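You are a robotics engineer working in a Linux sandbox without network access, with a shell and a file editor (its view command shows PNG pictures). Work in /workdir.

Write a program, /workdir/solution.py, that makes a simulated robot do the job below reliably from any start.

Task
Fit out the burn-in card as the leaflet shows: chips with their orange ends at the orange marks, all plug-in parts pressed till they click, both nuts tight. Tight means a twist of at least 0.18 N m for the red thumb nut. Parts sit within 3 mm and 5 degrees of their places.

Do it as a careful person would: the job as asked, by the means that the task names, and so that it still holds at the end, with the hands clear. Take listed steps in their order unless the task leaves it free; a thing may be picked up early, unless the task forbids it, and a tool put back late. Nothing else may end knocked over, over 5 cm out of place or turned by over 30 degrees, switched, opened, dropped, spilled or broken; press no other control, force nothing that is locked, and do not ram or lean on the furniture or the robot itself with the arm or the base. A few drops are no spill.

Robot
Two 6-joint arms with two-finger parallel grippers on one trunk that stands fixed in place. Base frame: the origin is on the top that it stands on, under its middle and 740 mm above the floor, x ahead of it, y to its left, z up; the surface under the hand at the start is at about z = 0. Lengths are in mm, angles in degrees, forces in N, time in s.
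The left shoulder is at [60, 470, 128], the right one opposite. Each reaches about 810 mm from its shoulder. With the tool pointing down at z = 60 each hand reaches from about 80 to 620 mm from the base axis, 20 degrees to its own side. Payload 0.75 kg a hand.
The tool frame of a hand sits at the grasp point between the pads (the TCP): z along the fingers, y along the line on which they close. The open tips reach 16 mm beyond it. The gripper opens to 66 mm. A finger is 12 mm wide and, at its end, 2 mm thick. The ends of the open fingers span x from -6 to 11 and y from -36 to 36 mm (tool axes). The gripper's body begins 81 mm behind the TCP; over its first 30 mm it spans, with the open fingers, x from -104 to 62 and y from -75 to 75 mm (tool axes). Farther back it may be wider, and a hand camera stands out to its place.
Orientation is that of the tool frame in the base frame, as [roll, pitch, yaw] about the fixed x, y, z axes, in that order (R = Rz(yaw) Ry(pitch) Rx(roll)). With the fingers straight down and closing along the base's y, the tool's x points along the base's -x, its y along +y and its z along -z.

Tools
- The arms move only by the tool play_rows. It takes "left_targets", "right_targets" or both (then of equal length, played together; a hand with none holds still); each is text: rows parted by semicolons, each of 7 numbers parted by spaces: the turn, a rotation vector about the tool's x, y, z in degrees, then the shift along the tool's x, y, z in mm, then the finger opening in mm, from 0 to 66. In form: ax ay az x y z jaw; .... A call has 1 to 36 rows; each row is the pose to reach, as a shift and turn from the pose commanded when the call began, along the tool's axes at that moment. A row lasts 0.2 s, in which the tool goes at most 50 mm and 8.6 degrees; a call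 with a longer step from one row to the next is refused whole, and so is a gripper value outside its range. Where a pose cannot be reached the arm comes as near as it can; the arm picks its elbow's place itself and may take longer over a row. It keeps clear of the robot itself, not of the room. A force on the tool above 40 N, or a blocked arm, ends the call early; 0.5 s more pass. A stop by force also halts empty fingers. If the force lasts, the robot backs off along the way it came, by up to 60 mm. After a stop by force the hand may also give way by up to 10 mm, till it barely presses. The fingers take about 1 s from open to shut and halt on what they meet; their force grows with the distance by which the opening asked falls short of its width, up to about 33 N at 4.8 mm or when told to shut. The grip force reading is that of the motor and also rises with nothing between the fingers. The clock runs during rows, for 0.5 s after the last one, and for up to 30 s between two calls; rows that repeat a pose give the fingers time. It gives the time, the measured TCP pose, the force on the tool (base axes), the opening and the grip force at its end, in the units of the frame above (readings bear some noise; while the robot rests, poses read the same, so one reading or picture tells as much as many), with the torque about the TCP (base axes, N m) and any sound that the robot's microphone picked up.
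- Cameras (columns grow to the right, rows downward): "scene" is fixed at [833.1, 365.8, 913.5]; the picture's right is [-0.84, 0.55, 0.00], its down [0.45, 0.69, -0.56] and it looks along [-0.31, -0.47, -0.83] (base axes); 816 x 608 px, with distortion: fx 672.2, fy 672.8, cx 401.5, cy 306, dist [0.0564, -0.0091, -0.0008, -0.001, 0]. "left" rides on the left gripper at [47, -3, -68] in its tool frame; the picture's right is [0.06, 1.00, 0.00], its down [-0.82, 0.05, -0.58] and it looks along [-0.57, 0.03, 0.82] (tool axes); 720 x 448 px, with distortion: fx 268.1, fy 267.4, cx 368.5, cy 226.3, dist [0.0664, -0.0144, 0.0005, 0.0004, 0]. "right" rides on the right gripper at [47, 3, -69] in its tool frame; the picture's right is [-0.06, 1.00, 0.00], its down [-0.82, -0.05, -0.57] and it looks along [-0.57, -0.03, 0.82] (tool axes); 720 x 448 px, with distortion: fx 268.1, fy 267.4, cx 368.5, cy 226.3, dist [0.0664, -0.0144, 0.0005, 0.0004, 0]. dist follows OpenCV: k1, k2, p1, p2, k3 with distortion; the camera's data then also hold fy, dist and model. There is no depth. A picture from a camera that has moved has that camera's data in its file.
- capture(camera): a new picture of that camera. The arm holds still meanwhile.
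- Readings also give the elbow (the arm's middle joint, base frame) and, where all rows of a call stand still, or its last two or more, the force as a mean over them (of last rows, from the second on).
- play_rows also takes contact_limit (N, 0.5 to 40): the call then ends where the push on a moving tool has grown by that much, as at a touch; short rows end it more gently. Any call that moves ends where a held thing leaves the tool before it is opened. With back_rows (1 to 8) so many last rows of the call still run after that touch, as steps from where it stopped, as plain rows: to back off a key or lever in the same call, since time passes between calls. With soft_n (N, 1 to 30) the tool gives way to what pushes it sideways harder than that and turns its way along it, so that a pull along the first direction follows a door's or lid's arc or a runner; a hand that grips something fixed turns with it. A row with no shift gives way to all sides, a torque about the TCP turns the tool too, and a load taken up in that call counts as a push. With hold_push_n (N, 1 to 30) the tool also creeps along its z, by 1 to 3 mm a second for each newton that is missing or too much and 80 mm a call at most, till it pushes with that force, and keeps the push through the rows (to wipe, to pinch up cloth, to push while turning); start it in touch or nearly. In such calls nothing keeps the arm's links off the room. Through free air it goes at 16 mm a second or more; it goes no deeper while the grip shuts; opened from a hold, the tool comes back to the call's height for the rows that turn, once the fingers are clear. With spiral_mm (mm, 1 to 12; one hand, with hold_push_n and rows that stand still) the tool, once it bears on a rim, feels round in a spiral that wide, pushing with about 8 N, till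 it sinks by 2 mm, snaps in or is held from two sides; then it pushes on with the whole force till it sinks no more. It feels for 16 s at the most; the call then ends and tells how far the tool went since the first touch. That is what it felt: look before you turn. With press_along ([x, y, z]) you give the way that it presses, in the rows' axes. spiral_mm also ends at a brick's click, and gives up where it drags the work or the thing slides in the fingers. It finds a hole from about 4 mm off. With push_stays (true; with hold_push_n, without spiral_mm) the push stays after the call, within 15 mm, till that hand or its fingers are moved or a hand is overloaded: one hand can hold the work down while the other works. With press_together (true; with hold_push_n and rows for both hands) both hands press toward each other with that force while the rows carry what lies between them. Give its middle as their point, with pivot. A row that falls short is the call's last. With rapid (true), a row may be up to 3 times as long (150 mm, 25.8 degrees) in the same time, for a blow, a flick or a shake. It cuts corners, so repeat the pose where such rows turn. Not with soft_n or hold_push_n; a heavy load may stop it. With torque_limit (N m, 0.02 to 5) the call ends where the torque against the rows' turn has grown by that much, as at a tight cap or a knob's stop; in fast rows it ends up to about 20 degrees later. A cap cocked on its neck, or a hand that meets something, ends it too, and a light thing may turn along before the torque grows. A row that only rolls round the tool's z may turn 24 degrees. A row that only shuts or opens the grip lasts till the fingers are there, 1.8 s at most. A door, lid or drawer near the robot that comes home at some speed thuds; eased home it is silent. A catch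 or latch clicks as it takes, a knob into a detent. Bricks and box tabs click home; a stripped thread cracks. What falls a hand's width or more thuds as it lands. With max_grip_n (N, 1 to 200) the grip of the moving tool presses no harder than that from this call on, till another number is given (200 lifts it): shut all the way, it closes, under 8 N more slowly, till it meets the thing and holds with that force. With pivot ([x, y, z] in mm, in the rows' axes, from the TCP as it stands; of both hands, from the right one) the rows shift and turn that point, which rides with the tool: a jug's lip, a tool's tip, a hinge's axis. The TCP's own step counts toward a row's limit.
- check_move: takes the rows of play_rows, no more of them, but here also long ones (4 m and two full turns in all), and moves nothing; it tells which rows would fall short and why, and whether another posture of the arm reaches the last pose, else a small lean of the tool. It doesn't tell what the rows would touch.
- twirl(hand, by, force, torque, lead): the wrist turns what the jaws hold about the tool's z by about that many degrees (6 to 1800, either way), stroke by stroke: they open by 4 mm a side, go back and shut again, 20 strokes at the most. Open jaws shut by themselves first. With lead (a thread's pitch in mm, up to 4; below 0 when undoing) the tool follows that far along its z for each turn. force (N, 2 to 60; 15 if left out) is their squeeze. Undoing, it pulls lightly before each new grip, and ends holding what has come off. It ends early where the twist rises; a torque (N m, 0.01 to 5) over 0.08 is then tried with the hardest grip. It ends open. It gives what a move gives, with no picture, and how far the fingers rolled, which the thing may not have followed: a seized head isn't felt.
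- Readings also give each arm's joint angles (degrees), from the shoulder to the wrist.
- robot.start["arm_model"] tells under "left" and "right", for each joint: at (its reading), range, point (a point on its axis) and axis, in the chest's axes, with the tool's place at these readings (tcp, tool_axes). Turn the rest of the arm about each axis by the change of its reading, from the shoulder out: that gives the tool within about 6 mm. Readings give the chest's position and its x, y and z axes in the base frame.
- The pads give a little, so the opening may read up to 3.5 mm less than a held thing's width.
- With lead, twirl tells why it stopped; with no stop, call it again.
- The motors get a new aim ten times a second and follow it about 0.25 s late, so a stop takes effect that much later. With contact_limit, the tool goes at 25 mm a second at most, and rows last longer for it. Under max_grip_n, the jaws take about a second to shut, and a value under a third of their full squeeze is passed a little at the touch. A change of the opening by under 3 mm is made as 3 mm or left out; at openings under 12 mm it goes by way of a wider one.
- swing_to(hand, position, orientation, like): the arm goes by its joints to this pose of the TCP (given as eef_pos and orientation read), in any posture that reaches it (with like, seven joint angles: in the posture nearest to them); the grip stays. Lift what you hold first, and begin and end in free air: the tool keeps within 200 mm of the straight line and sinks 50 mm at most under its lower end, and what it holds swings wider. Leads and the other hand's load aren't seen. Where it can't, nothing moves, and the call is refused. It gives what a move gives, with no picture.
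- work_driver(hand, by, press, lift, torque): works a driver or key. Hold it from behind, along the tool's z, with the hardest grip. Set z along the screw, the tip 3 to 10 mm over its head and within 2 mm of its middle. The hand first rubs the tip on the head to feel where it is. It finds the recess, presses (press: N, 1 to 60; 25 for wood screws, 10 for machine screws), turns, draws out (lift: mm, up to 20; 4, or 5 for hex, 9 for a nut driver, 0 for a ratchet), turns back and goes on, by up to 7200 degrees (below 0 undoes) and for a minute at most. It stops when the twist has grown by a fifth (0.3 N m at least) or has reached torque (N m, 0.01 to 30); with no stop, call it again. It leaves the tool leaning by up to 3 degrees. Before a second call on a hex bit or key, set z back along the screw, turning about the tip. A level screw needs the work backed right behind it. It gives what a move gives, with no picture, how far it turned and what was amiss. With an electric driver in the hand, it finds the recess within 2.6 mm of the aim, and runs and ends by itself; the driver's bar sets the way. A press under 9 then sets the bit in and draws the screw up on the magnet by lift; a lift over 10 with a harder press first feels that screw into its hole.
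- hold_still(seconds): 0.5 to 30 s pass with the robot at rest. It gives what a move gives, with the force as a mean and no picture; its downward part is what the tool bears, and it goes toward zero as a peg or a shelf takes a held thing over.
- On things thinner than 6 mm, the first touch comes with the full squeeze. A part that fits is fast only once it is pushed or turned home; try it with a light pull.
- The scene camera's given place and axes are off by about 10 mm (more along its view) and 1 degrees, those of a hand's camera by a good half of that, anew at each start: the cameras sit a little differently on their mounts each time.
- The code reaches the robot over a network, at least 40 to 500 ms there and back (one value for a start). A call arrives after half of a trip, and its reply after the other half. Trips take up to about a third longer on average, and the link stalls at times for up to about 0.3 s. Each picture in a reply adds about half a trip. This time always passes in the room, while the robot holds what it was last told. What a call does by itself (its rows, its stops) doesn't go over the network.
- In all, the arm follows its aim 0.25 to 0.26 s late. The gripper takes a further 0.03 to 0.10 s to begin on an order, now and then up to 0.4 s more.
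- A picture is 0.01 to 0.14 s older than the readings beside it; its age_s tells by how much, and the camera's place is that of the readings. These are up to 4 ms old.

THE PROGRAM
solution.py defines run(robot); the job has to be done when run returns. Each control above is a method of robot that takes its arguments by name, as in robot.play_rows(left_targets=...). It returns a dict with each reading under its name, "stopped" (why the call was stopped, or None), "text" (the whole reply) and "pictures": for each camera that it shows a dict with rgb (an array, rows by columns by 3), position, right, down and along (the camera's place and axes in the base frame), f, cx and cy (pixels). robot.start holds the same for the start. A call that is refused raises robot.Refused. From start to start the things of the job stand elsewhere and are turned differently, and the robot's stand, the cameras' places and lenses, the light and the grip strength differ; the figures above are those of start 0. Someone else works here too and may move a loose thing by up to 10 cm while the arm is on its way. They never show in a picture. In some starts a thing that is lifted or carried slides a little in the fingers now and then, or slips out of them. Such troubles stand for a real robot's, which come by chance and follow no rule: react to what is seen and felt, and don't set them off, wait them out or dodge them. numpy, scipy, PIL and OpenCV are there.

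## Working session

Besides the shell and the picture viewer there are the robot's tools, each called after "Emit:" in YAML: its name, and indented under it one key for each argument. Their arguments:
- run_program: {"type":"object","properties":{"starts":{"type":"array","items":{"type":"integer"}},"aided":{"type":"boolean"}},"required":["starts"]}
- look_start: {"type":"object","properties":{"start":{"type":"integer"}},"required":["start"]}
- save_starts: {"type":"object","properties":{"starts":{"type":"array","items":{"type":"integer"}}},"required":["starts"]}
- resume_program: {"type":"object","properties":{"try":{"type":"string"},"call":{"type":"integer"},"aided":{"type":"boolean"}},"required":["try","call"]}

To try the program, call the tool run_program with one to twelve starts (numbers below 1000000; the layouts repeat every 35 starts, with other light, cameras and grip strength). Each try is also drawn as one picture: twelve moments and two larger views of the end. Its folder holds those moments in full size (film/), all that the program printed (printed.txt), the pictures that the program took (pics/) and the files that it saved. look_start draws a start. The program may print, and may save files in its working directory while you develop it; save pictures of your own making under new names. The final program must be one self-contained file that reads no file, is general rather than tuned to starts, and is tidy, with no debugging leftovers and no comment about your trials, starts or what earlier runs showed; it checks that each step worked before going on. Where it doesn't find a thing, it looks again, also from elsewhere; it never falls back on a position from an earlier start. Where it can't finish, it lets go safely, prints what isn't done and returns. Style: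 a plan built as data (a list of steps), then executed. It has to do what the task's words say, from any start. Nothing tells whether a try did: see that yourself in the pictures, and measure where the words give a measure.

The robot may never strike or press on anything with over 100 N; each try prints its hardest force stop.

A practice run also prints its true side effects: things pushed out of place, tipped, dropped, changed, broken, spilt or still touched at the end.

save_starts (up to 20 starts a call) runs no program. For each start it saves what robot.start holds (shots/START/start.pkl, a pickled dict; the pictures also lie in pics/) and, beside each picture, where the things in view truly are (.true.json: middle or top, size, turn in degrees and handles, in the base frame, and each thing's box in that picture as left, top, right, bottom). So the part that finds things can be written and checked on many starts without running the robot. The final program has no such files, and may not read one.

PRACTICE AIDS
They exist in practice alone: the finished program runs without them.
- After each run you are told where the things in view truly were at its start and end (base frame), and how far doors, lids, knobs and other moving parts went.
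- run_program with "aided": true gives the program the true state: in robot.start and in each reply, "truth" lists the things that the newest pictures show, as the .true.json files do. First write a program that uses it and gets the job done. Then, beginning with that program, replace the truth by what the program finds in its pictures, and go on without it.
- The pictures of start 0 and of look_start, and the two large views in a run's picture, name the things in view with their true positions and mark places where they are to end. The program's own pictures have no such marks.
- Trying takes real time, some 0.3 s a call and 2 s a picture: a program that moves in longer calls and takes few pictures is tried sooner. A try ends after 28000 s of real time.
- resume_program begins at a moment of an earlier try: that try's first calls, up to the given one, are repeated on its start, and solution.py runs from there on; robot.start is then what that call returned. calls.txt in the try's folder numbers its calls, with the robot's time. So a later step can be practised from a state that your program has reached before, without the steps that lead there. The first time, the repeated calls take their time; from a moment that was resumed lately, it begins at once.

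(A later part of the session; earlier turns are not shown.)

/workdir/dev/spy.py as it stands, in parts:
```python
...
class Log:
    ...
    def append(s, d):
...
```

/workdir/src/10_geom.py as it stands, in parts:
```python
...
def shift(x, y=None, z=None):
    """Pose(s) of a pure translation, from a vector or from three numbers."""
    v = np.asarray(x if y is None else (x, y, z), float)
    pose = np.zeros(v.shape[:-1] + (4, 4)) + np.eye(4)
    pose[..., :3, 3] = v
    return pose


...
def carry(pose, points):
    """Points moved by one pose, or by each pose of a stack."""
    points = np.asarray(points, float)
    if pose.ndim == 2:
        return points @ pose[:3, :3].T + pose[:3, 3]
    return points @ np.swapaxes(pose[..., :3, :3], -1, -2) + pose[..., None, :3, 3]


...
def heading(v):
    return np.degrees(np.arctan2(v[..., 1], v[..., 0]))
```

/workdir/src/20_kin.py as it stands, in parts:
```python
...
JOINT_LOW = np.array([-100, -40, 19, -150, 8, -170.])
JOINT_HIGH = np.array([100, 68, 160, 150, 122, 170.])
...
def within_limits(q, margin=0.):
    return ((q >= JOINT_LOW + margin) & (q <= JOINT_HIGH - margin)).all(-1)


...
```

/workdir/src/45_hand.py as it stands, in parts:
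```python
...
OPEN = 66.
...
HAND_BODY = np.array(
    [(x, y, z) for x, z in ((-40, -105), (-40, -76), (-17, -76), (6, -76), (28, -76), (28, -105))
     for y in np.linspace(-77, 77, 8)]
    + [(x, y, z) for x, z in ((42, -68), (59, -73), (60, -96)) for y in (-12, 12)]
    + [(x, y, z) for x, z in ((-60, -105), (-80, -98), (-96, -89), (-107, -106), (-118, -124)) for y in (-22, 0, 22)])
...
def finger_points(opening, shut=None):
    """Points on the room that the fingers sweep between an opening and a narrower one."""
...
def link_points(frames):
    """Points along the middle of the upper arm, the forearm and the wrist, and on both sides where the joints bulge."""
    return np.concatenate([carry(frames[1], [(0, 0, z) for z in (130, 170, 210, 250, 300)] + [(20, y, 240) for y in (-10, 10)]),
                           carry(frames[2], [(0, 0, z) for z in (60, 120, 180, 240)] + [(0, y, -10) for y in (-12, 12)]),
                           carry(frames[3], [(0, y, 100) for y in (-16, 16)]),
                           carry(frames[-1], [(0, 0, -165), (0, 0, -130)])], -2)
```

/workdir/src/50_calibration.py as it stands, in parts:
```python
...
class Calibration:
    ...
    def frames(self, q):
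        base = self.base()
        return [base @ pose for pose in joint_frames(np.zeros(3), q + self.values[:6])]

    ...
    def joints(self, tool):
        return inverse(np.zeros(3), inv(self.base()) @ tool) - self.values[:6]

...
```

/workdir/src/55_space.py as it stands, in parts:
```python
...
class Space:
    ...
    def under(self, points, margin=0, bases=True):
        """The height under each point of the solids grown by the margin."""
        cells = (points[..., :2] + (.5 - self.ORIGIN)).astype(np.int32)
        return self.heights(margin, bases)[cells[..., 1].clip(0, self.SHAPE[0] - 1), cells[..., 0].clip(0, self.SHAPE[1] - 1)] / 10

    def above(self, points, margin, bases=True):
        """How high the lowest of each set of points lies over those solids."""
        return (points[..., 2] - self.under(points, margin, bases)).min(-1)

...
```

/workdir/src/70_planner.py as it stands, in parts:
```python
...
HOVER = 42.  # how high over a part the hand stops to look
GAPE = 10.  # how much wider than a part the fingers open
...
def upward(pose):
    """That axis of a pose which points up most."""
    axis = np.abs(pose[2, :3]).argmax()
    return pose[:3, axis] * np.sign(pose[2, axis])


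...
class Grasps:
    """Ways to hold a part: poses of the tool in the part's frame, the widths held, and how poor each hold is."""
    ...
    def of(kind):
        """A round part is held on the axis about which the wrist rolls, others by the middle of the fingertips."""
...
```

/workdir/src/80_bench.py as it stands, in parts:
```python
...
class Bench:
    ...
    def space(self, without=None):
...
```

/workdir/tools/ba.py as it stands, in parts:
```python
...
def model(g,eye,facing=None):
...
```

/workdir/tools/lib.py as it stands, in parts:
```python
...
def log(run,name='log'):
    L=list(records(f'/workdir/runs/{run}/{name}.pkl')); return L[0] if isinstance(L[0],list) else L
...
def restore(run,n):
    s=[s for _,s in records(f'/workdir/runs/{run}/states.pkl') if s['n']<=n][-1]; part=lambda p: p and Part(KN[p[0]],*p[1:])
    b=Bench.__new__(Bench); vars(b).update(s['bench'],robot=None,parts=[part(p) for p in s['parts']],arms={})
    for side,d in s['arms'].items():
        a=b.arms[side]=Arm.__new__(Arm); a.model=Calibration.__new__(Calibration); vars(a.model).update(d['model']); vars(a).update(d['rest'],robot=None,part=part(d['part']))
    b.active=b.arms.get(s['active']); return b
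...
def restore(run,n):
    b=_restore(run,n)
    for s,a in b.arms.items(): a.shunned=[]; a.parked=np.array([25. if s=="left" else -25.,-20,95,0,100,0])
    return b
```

```bash
cd /workdir; grep -A14 Traceback runs/026_start40/trace.txt | head -40 | cut -c1-200; cat tools/tr.sh; cat src/82_looking.py
```

```text
Traceback (most recent call last):
  File "solution.py", line 2681, in run
    if troubled: checkpoint(bench, "recover"); recover(bench)
                                               ~~~~~~~^^^^^^^
  File "solution.py", line 2550, in recover
    search(bench)
    ~~~~~~^^^^^^^
  File "solution.py", line 1914, in search
    recognise(bench, views)
    ~~~~~~~~~^^^^^^^^^^^^^^
  File "solution.py", line 1875, in recognise
    if (score < CONVINCING or part.kind is BAR) and not confirm(bench, part, []):
                                                        ~~~~~~~^^^^^^^^^^^^^^^^^
  File "solution.py", line 1802, in confirm
    score = refit(bench, part, views)
--
Traceback (most recent call last):
  File "solution.py", line 2684, in run
    step.action(bench, step)
    ~~~~~~~~~~~^^^^^^^^^^^^^
  File "solution.py", line 2305, in plug_in
    part = insert(bench, step)
  File "solution.py", line 2288, in insert
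    arm, seat = fetch(bench, step.kind, step.seat)
                ~~~~~^^^^^^^^^^^^^^^^^^^^^^^^^^^^^
  File "solution.py", line 2129, in fetch
    if not inspect(bench, part):
           ~~~~~~~^^^^^^^^^^^^^
  File "solution.py", line 1834, in inspect
    if not confirm(bench, part, views):
           ~~~~~~~^^^^^^^^^^^^^^^^^^^^
#!/bin/bash
# tr.sh RUN a b [pattern to drop]
awk -v a=$2 -v b=$3 '$1>=a && $1<=b' /workdir/runs/$1/trace.txt | grep -v "TEXT${4:+\|$4}" | sed 's/ [0-9]*s  */ /; s/note what=//; s/  */ /g; s/\[ /[/g' | cut -c1-${W:-130}


# ---------------------------------------------------------------- looking for parts

PLAUSIBLE, CONVINCING = .5, .62  # merits
LABEL_CONTRAST = .04
SHARP = .7  # pixels a millimetre that it takes to tell a plain face from a labelled one


def look_at(bench, target, distance, rate):
    """Takes a picture of a point, along the line of sight that `rate` likes best among the free ones."""
    space, options = bench.space(), []
    for arm, farther in itertools.product(bench.arms.values(), (0, 50, 120)):
        q, sights = arm.viewpoints(target, distance + farther, (0, 15, 30, 45, 55), space, 16)
        if len(q):
            hidden = space.above(target - sights[:, None] * np.arange(35, distance, 8)[:, None], 0) < 0
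            scores = rate(sights) - hidden - arm.aversion(q) - np.abs(q - arm.q).max(1) / 700 - farther / 200 - .2 * (arm is not bench.active)
            options.append((scores.max(), arm, q[scores.argmax()]))
    if not options:
        raise Mishap("no hand can bring its camera there")
    _, arm, q = max(options, key=lambda option: option[0])
    bench.use(arm.side).travel(q, space, OPEN)
    return arm.capture()


def look_anew(bench, target, distance, views, faces=np.zeros((0, 3))):
    """Adds a picture of a point from another side, which shows as many faces with these normals as it can."""
    def rate(sights):
        stale = sum(ramp(sights @ unit(target - old.eye), .6, 1) for old in views)
        return ramp(-sights @ faces.T, .25, .65).sum(1) - (1 if views else 4) * np.abs(sights[:, 2] + .83) - stale

    views.append(look_at(bench, target, distance, rate))


def refit(bench, part, views):
    """Fits a part to pictures: from where it is thought to be, and from scratch unless that is beyond doubt. Gives the merit."""
    kind, space = part.kind, bench.space(part)
    views = [bench.unobstructed(view, part) for view in views]
    pose = fit_part(views, kind, part.pose, [4, 4, 2, 3, 3, 6], (8, 5, 3, 2)).pose
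    pose = fit_part(views, kind, slide_bar(views, pose, 60) if kind is BAR else pose, [3, 3, 2, 3, 3, 4]).pose
    score = merit(views, kind, pose) - doubt(kind, pose, space)
    if kind is not BAR and not (part.oriented and score > CONVINCING):
        rival, elsewhere = locate(views, kind, part.pose[:3, 3], space, bench.seats(kind))
        if rival > score + .02:
            score, pose, part.oriented = rival, elsewhere, False
    LOG.append(dict(tag="refit", kind=kind.name, was=part.pose, pose=pose, score=float(score), count=len(views), tilt=0. if pose is None else float(np.degrees(np.arccos(min(1, upward(pose)[2]))))))
    part.pose = pose if score > PLAUSIBLE else part.pose
    return score


def confirm(bench, part, views):
    """Measures a part from close by, adding to the pictures till they leave no doubt. Tells whether it is there."""
    if part.kind is BAR:
        for _ in range(2):
            ends = carry(part.pose, [-100 * X, 100 * X])
            views[:] = [look_at(bench, end, 170, lambda sights: -4 * sights[:, 2]) for end in ends]
            score = refit(bench, part, views)
            if np.linalg.norm(ends.mean(0) - part.pose[:3, 3]) < 25:
                break
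        return score > PLAUSIBLE
    for count, enough in enumerate((CONVINCING, CONVINCING, PLAUSIBLE)):
        look_anew(bench, part.pose[:3, 3], 135, views)
        if count or part.oriented:
            score = refit(bench, part, views)
            if score > enough and (count or part.oriented and upward(part.pose)[2] > LEVEL):
                return True
            if count and score < PLAUSIBLE / 2:
                break
    return False


def orient(bench, part, views):
    """Looks at a part from more sides till it is clear which face is its top. Tells whether it has become clear."""
    kind, tops = part.kind, part.kind.tops()
    while not part.oriented and (kind.label or kind.marks):
        bare = [bench.unobstructed(view, part) for view in views]
        poses = [fit_edges([view], kind.edges, part.pose, (1.5, 1.5, 1, .5, .5, 1), (3, 2), least=4.).pose for view in bare]
        sharpness, contrast = np.array([max(label_contrast(view, kind, pose @ top) for view, pose in zip(bare, poses))
                                        for top in tops]).T
        LOG.append(dict(tag="label", kind=kind.name, sharpness=sharpness.copy(), contrast=contrast.copy()))
        unseen, normals = sharpness < SHARP, (part.pose @ tops)[:, :3, 2]
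        sideways = unseen & (normals[:, 2] > -.7)
        part.oriented = (contrast * ~unseen).max() > LABEL_CONTRAST
        if part.oriented or not sideways.any() or len(views) > 3 + unseen.sum():
            top = tops[np.argmax(contrast * ~unseen if part.oriented else unseen)]
            part.pose = fit_part(bare, kind, part.pose @ top, [2, 2, 2, 2, 2, 2]).pose
            return part.oriented or unseen.sum() == 1 or (unseen.any() and not sideways.any())
        look_anew(bench, part.pose[:3, 3], 135, views, normals[sideways])
    part.oriented = part.oriented or kind is BAR or part.pose[2, 2] > LEVEL
    return True


def inspect(bench, part):
    """Makes sure of where a part lies and, as far as it can, of how. Tells whether its top is known."""
    views = []
    if not confirm(bench, part, views):
        bench.forget(part)
        raise Mishap(f"the {part.kind.name} is not where it was")
    check_neighbours(bench, views[-1], part)
    known = orient(bench, part, views)
    part.pose = bench.at_rest(part.kind, part.pose)
    return known


def candidates(bench, views, kinds):
    """Parts of some kinds, all of one colour, that the pictures may show; each with its merit."""
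    space, tried = bench.space(), []
    for seat in bench.seats(BAR)[:BAR in kinds]:  # there it would blend with the heat sinks
        if (score := merit(showing(views, seat[:3, 3], 3), BAR, seat)) > .8 * PLAUSIBLE:
            yield score, Part(BAR, seat)
    for view in views:
        for point in seeds(bench.unexplained(view), kinds[0].colour, bench.floor):
            ray = unit(point - view.eye)
            if not bench.on_table(point) or any(np.linalg.norm(np.cross(old - point, ray)) < reach for old, reach in tried):
                continue
            tried.append((point, 7))
            for kind in kinds:
                clear = [bench.unobstructed(one, Part(kind, shift(point))) for one in views]
                score, pose = locate_bar(clear, point) if kind is BAR else locate(clear, kind, point, space, bench.seats(kind))
                LOG.append(dict(tag="cand", kind=kind.name, point=point, score=score, pose=pose))
                if score > .8 * PLAUSIBLE:
                    tried += [(spot, 20 if score > CONVINCING else 8) for spot in Part(kind, pose).core()]
                    yield score - .1 * (len(showing(views, point, 2)) == 1), Part(kind, pose)


def recognise(bench, views):
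    """Adds the missing parts that the pictures show, the most convincing and largest first. Doubtful ones get a closer look."""
    groups = [[kind for kind in bench.missing() if kind is BAR]]
    groups += [[kind for kind in bench.missing() if kind.colour == colour and kind is not BAR]
               for colour in dict.fromkeys(kind.colour for kind in KINDS)]
    found = [candidate for kinds in groups if kinds for candidate in candidates(bench, views, kinds)]
    refuted = []
    for score, part in sorted(found, key=lambda item: -item[0] - .06 * np.log(item[1].kind.size.prod())):
        rivals = bench.parts + [other for other in refuted if other.kind is part.kind]
        if part.kind in bench.missing() and len(refuted) < 8 and not any(part.overlaps(other) for other in rivals):
            bench.parts.append(part)
            if (score < CONVINCING or part.kind is BAR) and not confirm(bench, part, []):
                refuted.append(bench.parts.pop())
            LOG.append(dict(tag="note", what="found", kind=part.kind.name, at=part.pose[:3, 3], score=100 * float(score), kept=part in bench.parts))


def survey(bench):
    """Looks over both trays, quarter by quarter."""
    for tray, _ in sorted(bench.trays, key=lambda tray: tray[0][1, 3]):
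        for x, y in ((-70, -70), (80, -70), (80, 70), (-70, 70)):
            towards = unit(-tray[:3, :2] @ (x, y) / 250 - Z)
            yield look_at(bench, carry(tray, (x, y, 10)), 250, lambda sights: 3 * sights @ towards)


def blobs(bench, view):
    """Points at which a picture shows the colour of a missing part, likeliest first."""
    view = bench.unexplained(view)
    found = [[point for point in seeds(view, colour, bench.floor) if bench.on_table(point)]
             for colour in dict.fromkeys(kind.colour for kind in bench.missing())]
    return [point for rank in itertools.zip_longest(*found) for point in rank if point is not None]


def hiding_places(bench):
    """Where to look for missing parts: where one was lost, where the scene camera sees its colour, and all around the card."""
    yield from bench.lost
    bench.use(None)
    yield from blobs(bench, bench.scene())[:8]
    yield from filter(bench.on_table, bench.card[:3, 3] + steps_around(140, (1, 3, 0)))


def search(bench):
    """Looks about till no part is missing."""
    looked, places = [], hiding_places(bench)
    while bench.missing() and (target := next(places, None)) is not None:
        target = target * (1, 1, 0) + (bench.floor(target) + 15) * Z
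        if all(np.linalg.norm(target - old) > 50 for old in looked):
            looked.append(target)
            views = [look_at(bench, target, 230, lambda sights: -2 * sights[:, 2])]
            while len(views) < 3 and blobs(bench, views[0]):
                look_anew(bench, target, 230, views)
            recognise(bench, views)
    bench.lost = []


def measure(bench, part, view, spread=(1.5, 1.5, 1, .5, .5, 2)):
    """The pose of a known part by one picture, or None where it is not there."""
    view = bench.unobstructed(view, part)
    fits = [fit_part([view], part.kind, part.pose, spread, (8, 5, 3, 2)),
            fit_edges([view], part.kind.edges, part.pose, spread, (4, 3, 2, 2), least=4.)]
    fit = max(fits, key=lambda fit: fit.hits)
    colours = agreement(view, part.kind, fit.pose)
    LOG.append(dict(tag="measure", kind=part.kind.name, was=part.pose, pose=fit.pose, hits=[(f.hits, f.seen) for f in fits], agree=colours or 0))
    if fit.seen < 10:
        return part.pose
    coloured = colours is None or colours > .42 * part.kind.clarity
    return fit.pose if fit.share > (.45 if coloured else .68) else None


def check_neighbours(bench, view, part):
    """Makes sure that the other loose parts which a picture should show well are still there."""
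    for other in [other for other in bench.parts if other is not part and not other.site and other.kind is not BAR]:
        clear, middle = bench.unobstructed(view, other), other.pose[:3, 3]
        if match(clear, other.kind, other.pose[None])[1][0] > .8 and np.linalg.norm(middle - view.eye) < 230:
            if measure(bench, other, view, (3, 3, 2, 1, 1, 4)) is None:
                other.oriented = False
                if locate([clear], other.kind, middle, bench.space(other), bench.seats(other.kind))[0] < PLAUSIBLE:
                    bench.forget(other)
    if bench.lost:
        raise Mishap("a part is not where it was")
```

View /workdir/runs/026_start30/film.png

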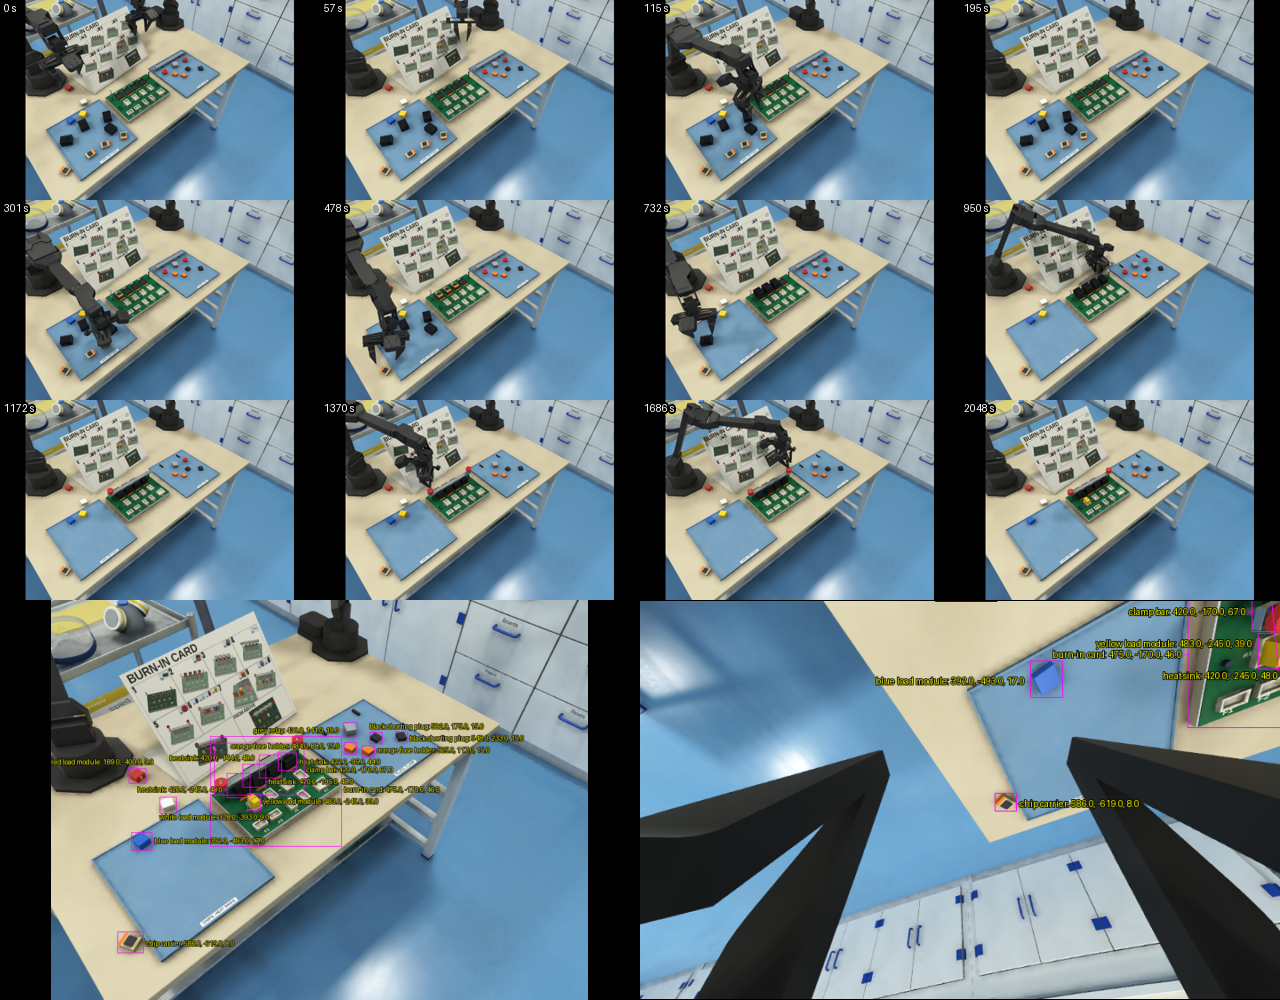

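```bash
cd /workdir/tools; cat > dbg2.py <<'E'
from lib import *
def why(b,part,n=5):
    G=Grasps.of(part.kind); sp=b.space(part); up=upward(part.pose)
    print(part.kind.name,part.pose[:3,3],'up',part.pose[2,:3],'head',heading(part.pose[:3,0]))
    for a in b.arms.values():
        T=part.pose@G.poses; ok=(np.abs(T[:,:3,1]@up)<.2)&(T[:,:3,2]@up<-.45); q=a.model.joints(T); ab=a.model.joints(shift(HOVER*up)@T)
        lim=within_limits(q,2); lim2=within_limits(ab,2); print(a.side,'dirs',ok.sum(),'limits',(ok&lim).sum(),'above',(ok&lim&lim2).sum())
        rows=[]
        for j in np.nonzero(ok&lim&lim2)[0]:
            fr=a.model.frames(q[j]); w=G.widths[j]; f=finger_points(min(w+GAPE,OPEN),w); lp=link_points(fr)
            rows.append((np.degrees(np.arccos(-T[j,2,2])),w,sp.above(carry(fr[-1],f),2),sp.above(carry(fr[-1],HAND_BODY),7),sp.above(lp,44,False),(lp[:,2]-sp.under(lp,44,False)).argmin(),carry(T[j],f)[:,2].min(),*q[j]))
        R=np.array(rows)
        if len(R): o=np.argsort(-R[:,2:5].min(1)); print(R[o[:n]].round(0))
        elif (ok&np.isfinite(q).all(1)).any():
            k=np.nonzero(ok&np.isfinite(q).all(1))[0]; ex=np.maximum(np.maximum(JOINT_LOW-q[k],q[k]-JOINT_HIGH),np.maximum(JOINT_LOW-ab[k],ab[k]-JOINT_HIGH)).max(1); o=k[np.argsort(ex)[:n]]; print(np.hstack([np.degrees(np.arccos(-T[o,2,2]))[:,None],q[o],ab[o]]).round(0))
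if __name__=='__main__':
    b=restore(sys.argv[1],int(sys.argv[2])); at=np.array(eval(sys.argv[3]))
    part=min(b.parts,key=lambda p:np.linalg.norm(p.pose[:2,3]-at)); why(b,part)
    print('card',b.card[:2,3],'trays',[(t[:2,3].round(),heading(t[:3,0]).round(),s) for t,s in b.trays])
E
python dbg2.py 026_start30 205 "(586,-619)"; python dbg2.py 026_start30 1004 "(189,-400)";  python dbg2.py 026_start40 1349 "(535,-19)"; grep -A40 Traceback ../runs/026_start40/trace.txt | sed -n '12,30p' | cut -c1-150
```

```text
chip [ 567.17 -628.68    6.3 ] up [-0. -0.  1.] head -151.2056591531018
left dirs 342 limits 0 above 0
right dirs 342 limits 225 above 205
[[   0.   34.   -6.   81.   98.   16.    8.  -14.   46.   58.   -3.   78. -131.]
 [   0.   34.   -6.   78.   98.   16.    8.  -15.   47.   56.   -3.   79.   49.]
 [   0.   34.   -6.   78.   98.   16.    8.  -15.   46.   57.   -3.   78.   49.]
 [   0.   34.   -6.   81.   98.   16.    8.  -14.   45.   59.   -3.   77. -130.]
 [   0.   34.   -6.   78.   98.   16.    8.  -15.   47.   55.   -3.   79.   49.]]
card [ 452.79 -181.39] trays [(array([ 495., -479.]), np.float64(-179.0), (300.0, 282.0)), (array([475., 130.]), np.float64(-180.0), (300.0, 282.0))]
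red load module [ 169.43 -412.84    8.83] up [0. 1. 0.] head 105.25792504750514
left dirs 420 limits 0 above 0
right dirs 420 limits 264 above 264
[[ 15.  28.  12. -84. 111.  16.  14.   8. -25. 157.  16.  53.  73.]
 [ 15.  28.  12. -84. 111.  16.  14.   7. -25. 157.  16.  53.  72.]
 [ 15.  28.  12. -84. 111.  16.  14.   6. -25. 157.  16.  53.  71.]
 [ 15.  28.   8. -88. 107.  16.  10.   8. -24. 157.  17.  52.  72.]
 [ 15.  28.   8. -88. 107.  16.  10.   7. -24. 157.  17.  52.  71.]]
card [ 452.79 -181.39] trays [(array([ 495., -479.]), np.float64(-179.0), (300.0, 282.0)), (array([475., 130.]), np.float64(-180.0), (300.0, 282.0))]
fuse holder [531.09 -24.99   6.33] up [ 0. -1.  0.] head -102.31757454000261
left dirs 432 limits 72 above 69
[[ 30.  24. -19.  -2.  78.  16.   7. -52.  62.  33.  22.  60. 132.]
 [ 30.  24. -19.  -2.  78.  16.   7. -53.  60.  36.  22.  59. 131.]
 [ 30.  24. -19.  32.  81.  16.   7. -52.  62.  31.  22.  61. -48.]
 [ 30.  24. -19.  -3.  78.  16.   7. -53.  59.  37.  22.  58. 130.]
 [ 30.  24. -19.  32.  81.  16.   7. -52.  61.  33.  22.  60. -48.]]
right dirs 432 limits 120 above 120
[[ 30.  26.  -6.  23.  33.   6.   7.  38.  54.  47.  22.  56. -51.]
 [ 30.  26.  -9.  20.  41.   6.   4.  38.  54.  48.  23.  56. -51.]
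 [ 30.  26. -10.  -9.  38.  16.   7.  38.  53.  50.  23.  55. 128.]
 [ 30.  26. -10.  23.  41.  16.   7.  38.  53.  49.  23.  56. -51.]
 [ 30.  26. -11.  18.  41.   6.   2.  38.  54.  48.  23.  55. -51.]]
card [ 469.32 -178.42] trays [(array([480., 144.]), np.float64(-178.0), (300.0, 282.0)), (array([ 498., -478.]), np.float64(-179.0), (300.0, 272.0))]
    if (score < CONVINCING or part.kind is BAR) and not confirm(bench, part, []):
                                                        ~~~~~~~^^^^^^^^^^^^^^^^^
  File "solution.py", line 1802, in confirm
    score = refit(bench, part, views)
  File "solution.py", line 1784, in refit
    LOG.append(dict(tag="refit", kind=kind.name, was=part.pose, pose=pose, score=float(score), count=len(views), tilt=0. if pose is None else float(np
    ~~~~~~~~~~^^^^^^^^^^^^^^^^^^^^^^^^^^^^^^^^^^^^^^^^^^^^^^^^^^^^^^^^^^^^^^^^^^^^^^^^^^^^^^^^^^^^^^^^^^^^^^^^^^^^^^^^^^^^^^^^^^^^^^^^^^^^^^^^^^^^^^^^
  File "solution.py", line 2593, in append
    elif t == "refit": trace("  refit", d["kind"][:6], "n%d m%.2f tilt%.0f" % (d["count"], d["score"], d["tilt"]), d["pose"][:3, 3], "moved %.0f" % ap
                                                                                                                   ~~~~~~~~~^^^^^^^
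TypeError: 'NoneType' object is not subscriptable
1738 3154s MISHAP 'NoneType' object is not subscriptable
1738 3154s == recover
1739 3156s == shorting plug at J1
Traceback (most recent call last):
  File "solution.py", line 2684, in run
    step.action(bench, step)
    ~~~~~~~~~~~^^^^^^^^^^^^^
  File "solution.py", line 2305, in plug_in
```

```bash
cd /workdir; cat src/65_room.py | sed -n '1,140p'; sed -n '110,154p' src/42_parts.py
```

```text
# ---------------------------------------------------------------- finding the card, the trays and the leaflet

LEAFLET_SIZE = (420., 298.)
LEAFLET_LEAN = shift(0, 0, 5.5) @ turn(1, -30)
TRAY_SIZES = ((300., 272.), (300., 282.))
TRAY_FLOOR, TRAY_RIM = 8., 12.5
GRID_CELL = 4.
GRID = np.stack(np.meshgrid(np.arange(50, 850, GRID_CELL), np.arange(-800, 800, GRID_CELL)), -1)


def colour_lead(view, channel, rivals):
    """By what share one colour channel exceeds the stronger of its rivals."""
    return (view.smooth[..., channel] - view.smooth[..., rivals].max(-1)) / (view.smooth[..., channel] + 15)


def from_above(view, values, z):
    """A picture of values as a plan of the table."""
    return view.sample(view.project(np.dstack([GRID, np.full(GRID.shape[:2], z)])), values.astype(np.float32))


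def find_pattern(plan, patches, count, spacing):
    """The poses at which level patches (x, y, length, width, weight) best match a plan."""
    found, half = [], 70
    for yaw in range(-180, 180, 4):
        kernel = np.zeros((2 * half + 1,) * 2, np.float32)
        for x, y, length, width, weight in patches:
            corners = block(turn(2, yaw) @ shift(x, y, 0), (length, width, 0))[:, :2] / GRID_CELL + half
            cv2.fillConvexPoly(kernel, cv2.convexHull(np.round(16 * corners).astype(np.int32)), weight, shift=4)
        score = cv2.filter2D(plan, -1, kernel, borderType=cv2.BORDER_CONSTANT)
        for _ in range(count):
            _, best, _, cell = cv2.minMaxLoc(score)
            cv2.circle(score, cell, int(spacing / GRID_CELL), -1e9, -1)
            found.append((best, shift(*GRID[cell[::-1]], 0) @ turn(2, yaw)))
    chosen = []
    for _, pose in sorted(found, key=lambda item: -item[0]):
        if len(chosen) < count and all(apart(pose, other)[0] > spacing for other in chosen):
            chosen.append(pose)
    return chosen


def best_fit(views, model, starts, spread, radii, enough, **options):
    """Fits from one start after the other, till one is good enough."""
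    best = None
    for start in starts:
        fit = fit_edges(views, model, start, spread, radii, **options)
        best = fit if best is None or fit.hits > best.hits else best
        if best.share >= enough and best.hits > 40:
            break
    return best


def steps_around(length, reach=(1, 1, 1)):
    """The steps to the neighbours in a grid, shortest first."""
    return length * np.array(sorted(itertools.product(*(range(-n, n + 1) for n in reach)), key=np.linalg.norm), float)


def level(pose, z=0.):
    return shift(pose[0, 3], pose[1, 3], z) @ turn(2, heading(pose[:3, 0]))


def find_card(view, share):
    """Fits the card in a picture of the whole table. Gives None unless that share of its edges is found."""
    greenness = np.clip(colour_lead(view, 1, [0]) / .12, 0, 1) * (colour_lead(view, 2, [1]) < .03) - .2
    patches = [(0, 0, 225, 304, -.5), (0, 0, *BOARD_SIZE, 1.)] + [(*socket[:4], -.5) for socket in SOCKETS.values()]
    roughs = find_pattern(from_above(view, greenness, BOARD_Z), patches, 4, 20)
    starts = [shift(step) @ rough @ turn(2, flip) for rough in roughs for step in steps_around(12, (2, 2, 0)) for flip in (0, 180)]
    fit = best_fit([view], card_edges, starts, [20, 20, 20, 1, 1, 4], (10, 6, 4, 3, 2), .75)
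    return fit if fit.share > share and fit.hits > 80 else None


def find_trays(view):
    """Pose and size of each tray."""
    trays = []
    blueness = np.clip(colour_lead(view, 2, [0]) / .2, 0, 1) - .5
    for rough in find_pattern(from_above(view, blueness, TRAY_RIM), [(0, 0, 350, 325, -3.), (0, 0, 300, 275, 1.)], 2, 280):
        options = []
        for size, yaw in itertools.product(TRAY_SIZES, (0, 90)):
            edges = Edges.join([e for _, _, e in rectangle(0, 0, TRAY_RIM, *size, [25] * 4, (-1, 0, 1))])
            fit = fit_edges([view], lambda eye: edges, rough @ turn(2, yaw), [20, 20, 2, .1, .1, 4], (12, 8, 4, 3, 2))
            options.append((fit.hits, level(fit.pose), size))
        hits, pose, size = max(options, key=lambda option: option[0])
        if hits > 25:
            trays.append((pose, size))
    return trays


def find_table(view, card):
    """The outline of the table top: that of the bare patches which lie around the card."""
    bare = cv2.morphologyEx((from_above(view, view.likeness("table"), 0) > 50).astype(np.uint8), cv2.MORPH_OPEN, np.ones((5, 5)))
    count, patches = cv2.connectedComponents(bare)
    near = np.linalg.norm(GRID - card[:2, 3], axis=-1) < 330
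    points = GRID[np.isin(patches, [k for k in range(1, count) if (patches[near] == k).any()])]
    return cv2.convexHull(points.astype(np.float32))


def leaflet_edges(_):
    """The sheet's rim, and that of its picture from above."""
    pieces = []
    for (left, right, low, high), count, tint in (((-210, 210, 0, 298), 16, (0, 0, 0)), ((52.5, 149, 11, 79), 8, (-.33,) * 3)):
        a, b, c, d = (0, left, low), (0, right, low), (0, right, high), (0, left, high)
        pieces += [Edges.line(*side, count, tint) for side in ((a, b, -Z), (b, c, Y), (c, d, Z), (d, a, -Y))]
    return Edges.join(pieces).moved(LEAFLET_LEAN)


def find_leaflet(view):
    """The pose of the leaflet's foot, found by the two dark green pictures on its bottom row, or None."""
    paleness = np.log(view.smooth.min(2) + 15) - np.clip(colour_lead(view, 1, [0]) / .2, 0, 1)
    paleness = cv2.GaussianBlur(paleness, (0, 0), 1.5)
    dark = [(0, y, z) for y in (62, 100, 139) for z in (18, 32)] + [(0, -138, 38), (0, -95, 25), (0, -65, 42)]
    pale = [(0, y, z) for y in (-185, -25, 25, 175) for z in (20, 65)] + [(0, -135, 14), (0, -65, 80)]
    best = []
    for yaw in range(-24, 25, 4):
        x, y = (v.ravel() for v in np.meshgrid(np.arange(100, 400, 6), np.arange(-350, 350, 6)))
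        poses = shift(np.column_stack([x, y, 0 * x])) @ turn(2, yaw)
        inked, blank = (np.sort(view.sample(view.project(carry(poses @ LEAFLET_LEAN, p)), paleness)) for p in (dark, pale))
        score = blank[:, :6].mean(1) - inked[:, -6:].mean(1)
        best += [(score[k], poses[k]) for k in np.argsort(-score)[:5]]
    starts = [pose for _, pose in sorted(best, key=lambda item: -item[0])]
    fit = best_fit([view], leaflet_edges, starts, [10, 10, 5, .6, .6, 4], (8, 5, 3, 2), .7)
    return level(fit.pose) if fit.hits > 40 else None


def leaflet_solids(foot):
    width, length = LEAFLET_SIZE
    return [block(foot @ LEAFLET_LEAN @ shift(0, 0, s), (6, width + 6, 12)) for s in np.arange(5, length + 5, 10)]


def tray_solids(pose, size, height=TRAY_RIM):
    rims = [block(pose @ shift(outward * (np.array([*size, 0]) / 2 - 2.5) + height / 2 * Z),
                  np.where(outward, 5, (*size, height))) for outward in (X, -X, Y, -Y)]
    return rims + [block(pose @ shift(0, 0, TRAY_FLOOR / 2), (*size, TRAY_FLOOR))]


def card_solids(card):
    blocks = [(0, 0, *CARD_SIZE)] + [(x, y, 8, 8, STUD_TOP) for x, y in STUDS.values()]
    blocks += [(x, y, length, width, BOARD_Z + height) for x, y, length, width, height in SOCKETS.values()]
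    blocks += [(17, y, 28, 12, BOARD_Z + 10) for y in (-120, 120)]  # capacitors
    return [block(card @ shift(x, y, top / 2), (length, width, top)) for x, y, length, width, top in blocks]


# Inks: the colours that they add, and a window (across, along; in half millimetres) that their strokes never fill.
DARK_INK, PALE_INK = ((-.6, -.4, 0), (3, 15)), ((.5, .5, 0), (3, 15))
GOLD, FIN_TIPS = ((.2, .2, -.4), (15, 3)), ((.2, .2, 0), (15, 15))
CHIP = Kind("chip", "chip", (34, 25.5, 12.6), 4, bevel=0, halves=1,
            marks=((-2.27, 0, 8.5, 18.1, 18.1, "dark"), (13.65, 0, 6.3, 6.7, 25.5, "orange")))
SINK = Kind("heat sink", "drab", (44, 35.8, 28.4), 4, bevel=0, fins=10, label=(36, 26, FIN_TIPS), shade=-1.3, clarity=.9)
BAR = Kind("clamp bar", "drab", (262, 20, 10), 1, bevel=0, holes=((-118, 10), (118, 10)), shade=.15, clarity=.65, flips=True, closings=(1,))
NUT = Kind("thumb nut", "red", (29, 29, 12), 2, sides=12, bevel=0, holes=((0, 8.5),), hub=4., halves=12, closings=(0,))
YELLOW_LOAD = Kind("yellow load module", "yellow", (28, 18, 28), 1, label=(5, 12, DARK_INK))
RED_LOAD = Kind("red load module", "red", (28, 18, 28), 1, label=(5, 12, PALE_INK))
WHITE_LOAD = Kind("white load module", "drab", (28, 18, 28), 1, label=(5, 12, DARK_INK), shade=.22, clarity=.85)
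BLUE_LOAD = Kind("blue load module", "blue", (28, 18, 28), 1, label=(5, 12, PALE_INK))
FUSE = Kind("fuse holder", "orange", (24, 13, 26), 2, label=(15, 6, DARK_INK))
RELAY = Kind("relay", "drab", (30, 22, 34), 1, label=(20, 7, DARK_INK), shade=0.)
PLUG = Kind("shorting plug", "drab", (24, 13, 26), 2, label=(17, 4, GOLD), shade=-1.)
KINDS = [BAR, CHIP, SINK, NUT, YELLOW_LOAD, RED_LOAD, WHITE_LOAD, BLUE_LOAD, FUSE, RELAY, PLUG]


@dataclass(eq=False)
class Part:
    """A part that has been found. Till it is `oriented`, any lookalike of its pose may be the true one."""
    kind: Kind
    pose: np.ndarray
    oriented: bool = False
    site: str = None  # where on the card it has been fitted
    seat: np.ndarray = None  # and its pose there, in the card's frame
    turned: float = 0.  # how far a nut has been run down

    def solid(self):
        return self.kind.solid(self.pose)

    def core(self):
        """Points along the part's middle line."""
        length = self.kind.size[0] - self.kind.size[1]
        return carry(self.pose, np.linspace(-length / 2, length / 2, 1 + int(length / 5))[:, None] * X)

    def may_hide(self, other, eye):
        nearer = np.linalg.norm(self.pose[:3, 3] - eye) < np.linalg.norm(other.pose[:3, 3] - eye)
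        return nearer and self.solid()[:, 2].max() > other.solid()[:, 2].min() + 4

    def overlaps(self, other):
        return any((np.abs(carry(inv(one.pose), two.core())) < one.kind.size / 2 + two.kind.size.min() / 5).all(1).any()
                   for one, two in ((self, other), (other, self)))
```

```bash
cd /workdir/tools; cat vw.py | head -30; W=150 ./tr.sh 026_start30 184 192 | head -30; python - <<'E'
from lib import *
for run in sorted(glob.glob('/workdir/runs/02[56]*')):
    run=os.path.basename(run); room=[d for d in log(run) if d.get('tag')=='room'][0]
    T=sorted(room['trays'],key=lambda t:t[0][1,3])
    print(run,room['card'][:2,3].round(),[((t[:2,3]-room['card'][:2,3]).round().tolist(),round((heading(t[:3,0])-heading(room['card'][:3,0])+45)%90-45,1),round(abs(t[0,0])),s[1]) for t,s in T],(room['leaflet'][:2,3]-room['card'][:2,3]).round())
E
```

```text
from lib import *
# vw.py RUN n1,n2,... [cols] [x0 y0 x1 y1 scale]
L={d['n']:d for d in log(sys.argv[1]) if d.get('tag') in('view','scene')}
ns=[int(n) for n in sys.argv[2].split(',')]; cols=int(sys.argv[3]) if len(sys.argv)>3 else 2
T=[]
for n in ns:
    k=min(L,key=lambda k:abs(k-n)); im=logview(L[k]).rgb
    if len(sys.argv)>4:
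        x0,y0,x1,y1=map(int,sys.argv[4:8]); im=cv2.resize(im[y0:y1,x0:x1],None,fx=float(sys.argv[8]),fy=float(sys.argv[8]),interpolation=cv2.INTER_CUBIC)
    else: im=cv2.resize(im,(720,448))
    im=im.copy(); cv2.putText(im,str(k),(5,20),0,.6,(255,255,0),2); T.append(im)
save('a',tile(T,cols))
184 == chip at U4
188 refit chip n2 m0.60 tilt3 [567.3 -628.8 4.5] moved 1
190 refit chip n3 m0.63 tilt1 [567.3 -629.1 5.2] moved 1
190 label kind=chip sharpness=[1.9 -1.2 -1.2 1.9] contrast=[10. 5. 0. 0.]
190 move chip [567.3 -629.1 6.3] z [-0. 0. 1.] NONE
190 MISHAP no hand can get at the chip
190 == recover
191 == chip at U4
025_start23 [452. -36.] [([24.0, -303.0], np.float64(0.1), 1, 272.0), ([43.0, 318.0], np.float64(-1.8), 1, 282.0)] [-195.  -49.]
025_start24 [ 483. -112.] [([21.0, -297.0], np.float64(0.3), 1, 272.0), ([20.0, 307.0], np.float64(-0.0), 1, 282.0)] [-169.   -2.]
025_start25 [427. -14.] [([42.0, -310.0], np.float64(3.0), 1, 272.0), ([24.0, 314.0], np.float64(-2.2), 1, 282.0)] [-158.   24.]
025_start26 [ 454. -163.] [([17.0, -311.0], np.float64(-0.0), 1, 282.0), ([12.0, 335.0], np.float64(2.7), 1, 282.0)] [-192.   50.]
025_start27 [ 499. -120.] [([24.0, -306.0], np.float64(0.1), 1, 272.0), ([30.0, 294.0], np.float64(-0.0), 1, 282.0)] [-170.   85.]
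025_start28 [496. -67.] [([32.0, -314.0], np.float64(-1.3), 1, 272.0), ([54.0, 329.0], np.float64(4.7), 1, 272.0)] [-190.   27.]
025_start29 [ 505. -160.] [([22.0, -302.0], np.float64(0.2), 1, 272.0), ([46.0, 322.0], np.float64(-0.5), 1, 282.0)] [-205.   95.]
025_start48 [481. -46.] [([19.0, -307.0], np.float64(-0.6), 1, 272.0), ([21.0, 300.0], np.float64(-0.2), 1, 282.0)] [-204.  -24.]
025_start49 [499. -45.] [([18.0, -319.0], np.float64(1.0), 1, 282.0), ([41.0, 309.0], np.float64(-0.5), 1, 282.0)] [-172.  -26.]
025_start51 [437. -88.] [([31.0, -315.0], np.float64(-0.3), 1, 272.0), ([37.0, 330.0], np.float64(-3.3), 1, 272.0)] [-204.  -11.]
025_start53 [497. -72.] [([29.0, -307.0], np.float64(2.8), 1, 272.0), ([21.0, 311.0], np.float64(0.5), 1, 282.0)] [-187.   16.]
025_start57 [423. -36.] [([23.0, -293.0], np.float64(0.2), 1, 272.0), ([28.0, 313.0], np.float64(-0.0), 1, 272.0)] [-163.    1.]
026_start30 [ 453. -181.] [([42.0, -298.0], np.float64(-0.0), 1, 282.0), ([22.0, 311.0], np.float64(-0.5), 1, 282.0)] [-192.   50.]
026_start31 [ 459. -179.] [([38.0, -297.0], np.float64(1.6), 1, 272.0), ([18.0, 307.0], np.float64(-0.0), 1, 282.0)] [-161.   82.]
026_start32 [477. -64.] [([29.0, -298.0], np.float64(-0.0), 1, 272.0), ([45.0, 343.0], np.float64(-5.6), 1, 272.0)] [-204.  -78.]
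026_start33 [ 488. -113.] [([40.0, -323.0], np.float64(-3.7), 1, 272.0), ([27.0, 296.0], np.float64(-0.2), 1, 282.0)] [-162.   38.]
026_start34 [ 491. -178.] [([25.0, -299.0], np.float64(0.0), 1, 272.0), ([15.0, 307.0], np.float64(-0.0), 1, 282.0)] [-183.   52.]
026_start36 [452. -65.] [([23.0, -296.0], np.float64(0.3), 1, 272.0), ([51.0, 320.0], np.float64(-2.8), 1, 282.0)] [-172.  -54.]
026_start38 [ 475. -170.] [([18.0, -302.0], np.float64(0.0), 1, 272.0), ([23.0, 303.0], np.float64(-0.2), 1, 282.0)] [-185.   42.]
026_start40 [ 473. -178.] [([25.0, -300.0], np.float64(0.1), 1, 272.0), ([7.0, 322.0], np.float64(1.1), 1, 282.0)] [-196.   81.]
026_start58 [497. -72.] [([14.0, -303.0], np.float64(0.1), 1, 272.0), ([53.0, 316.0], np.float64(-1.9), 1, 282.0)] [-196.  -43.]
026_start59 [493. -96.] [([28.0, -288.0], np.float64(0.2), 1, 272.0), ([31.0, 316.0], np.float64(0.0), 1, 272.0)] [-169.   -3.]
026_start62 [469. -98.] [([22.0, -302.0], np.float64(0.1), 1, 272.0), ([24.0, 301.0], np.float64(-0.1), 1, 282.0)] [-169.   84.]
026_start84 [483. -79.] [([26.0, -299.0], np.float64(0.7), 1, 282.0), ([40.0, 326.0], np.float64(-0.2), 1, 272.0)] [-172.  -30.]
```

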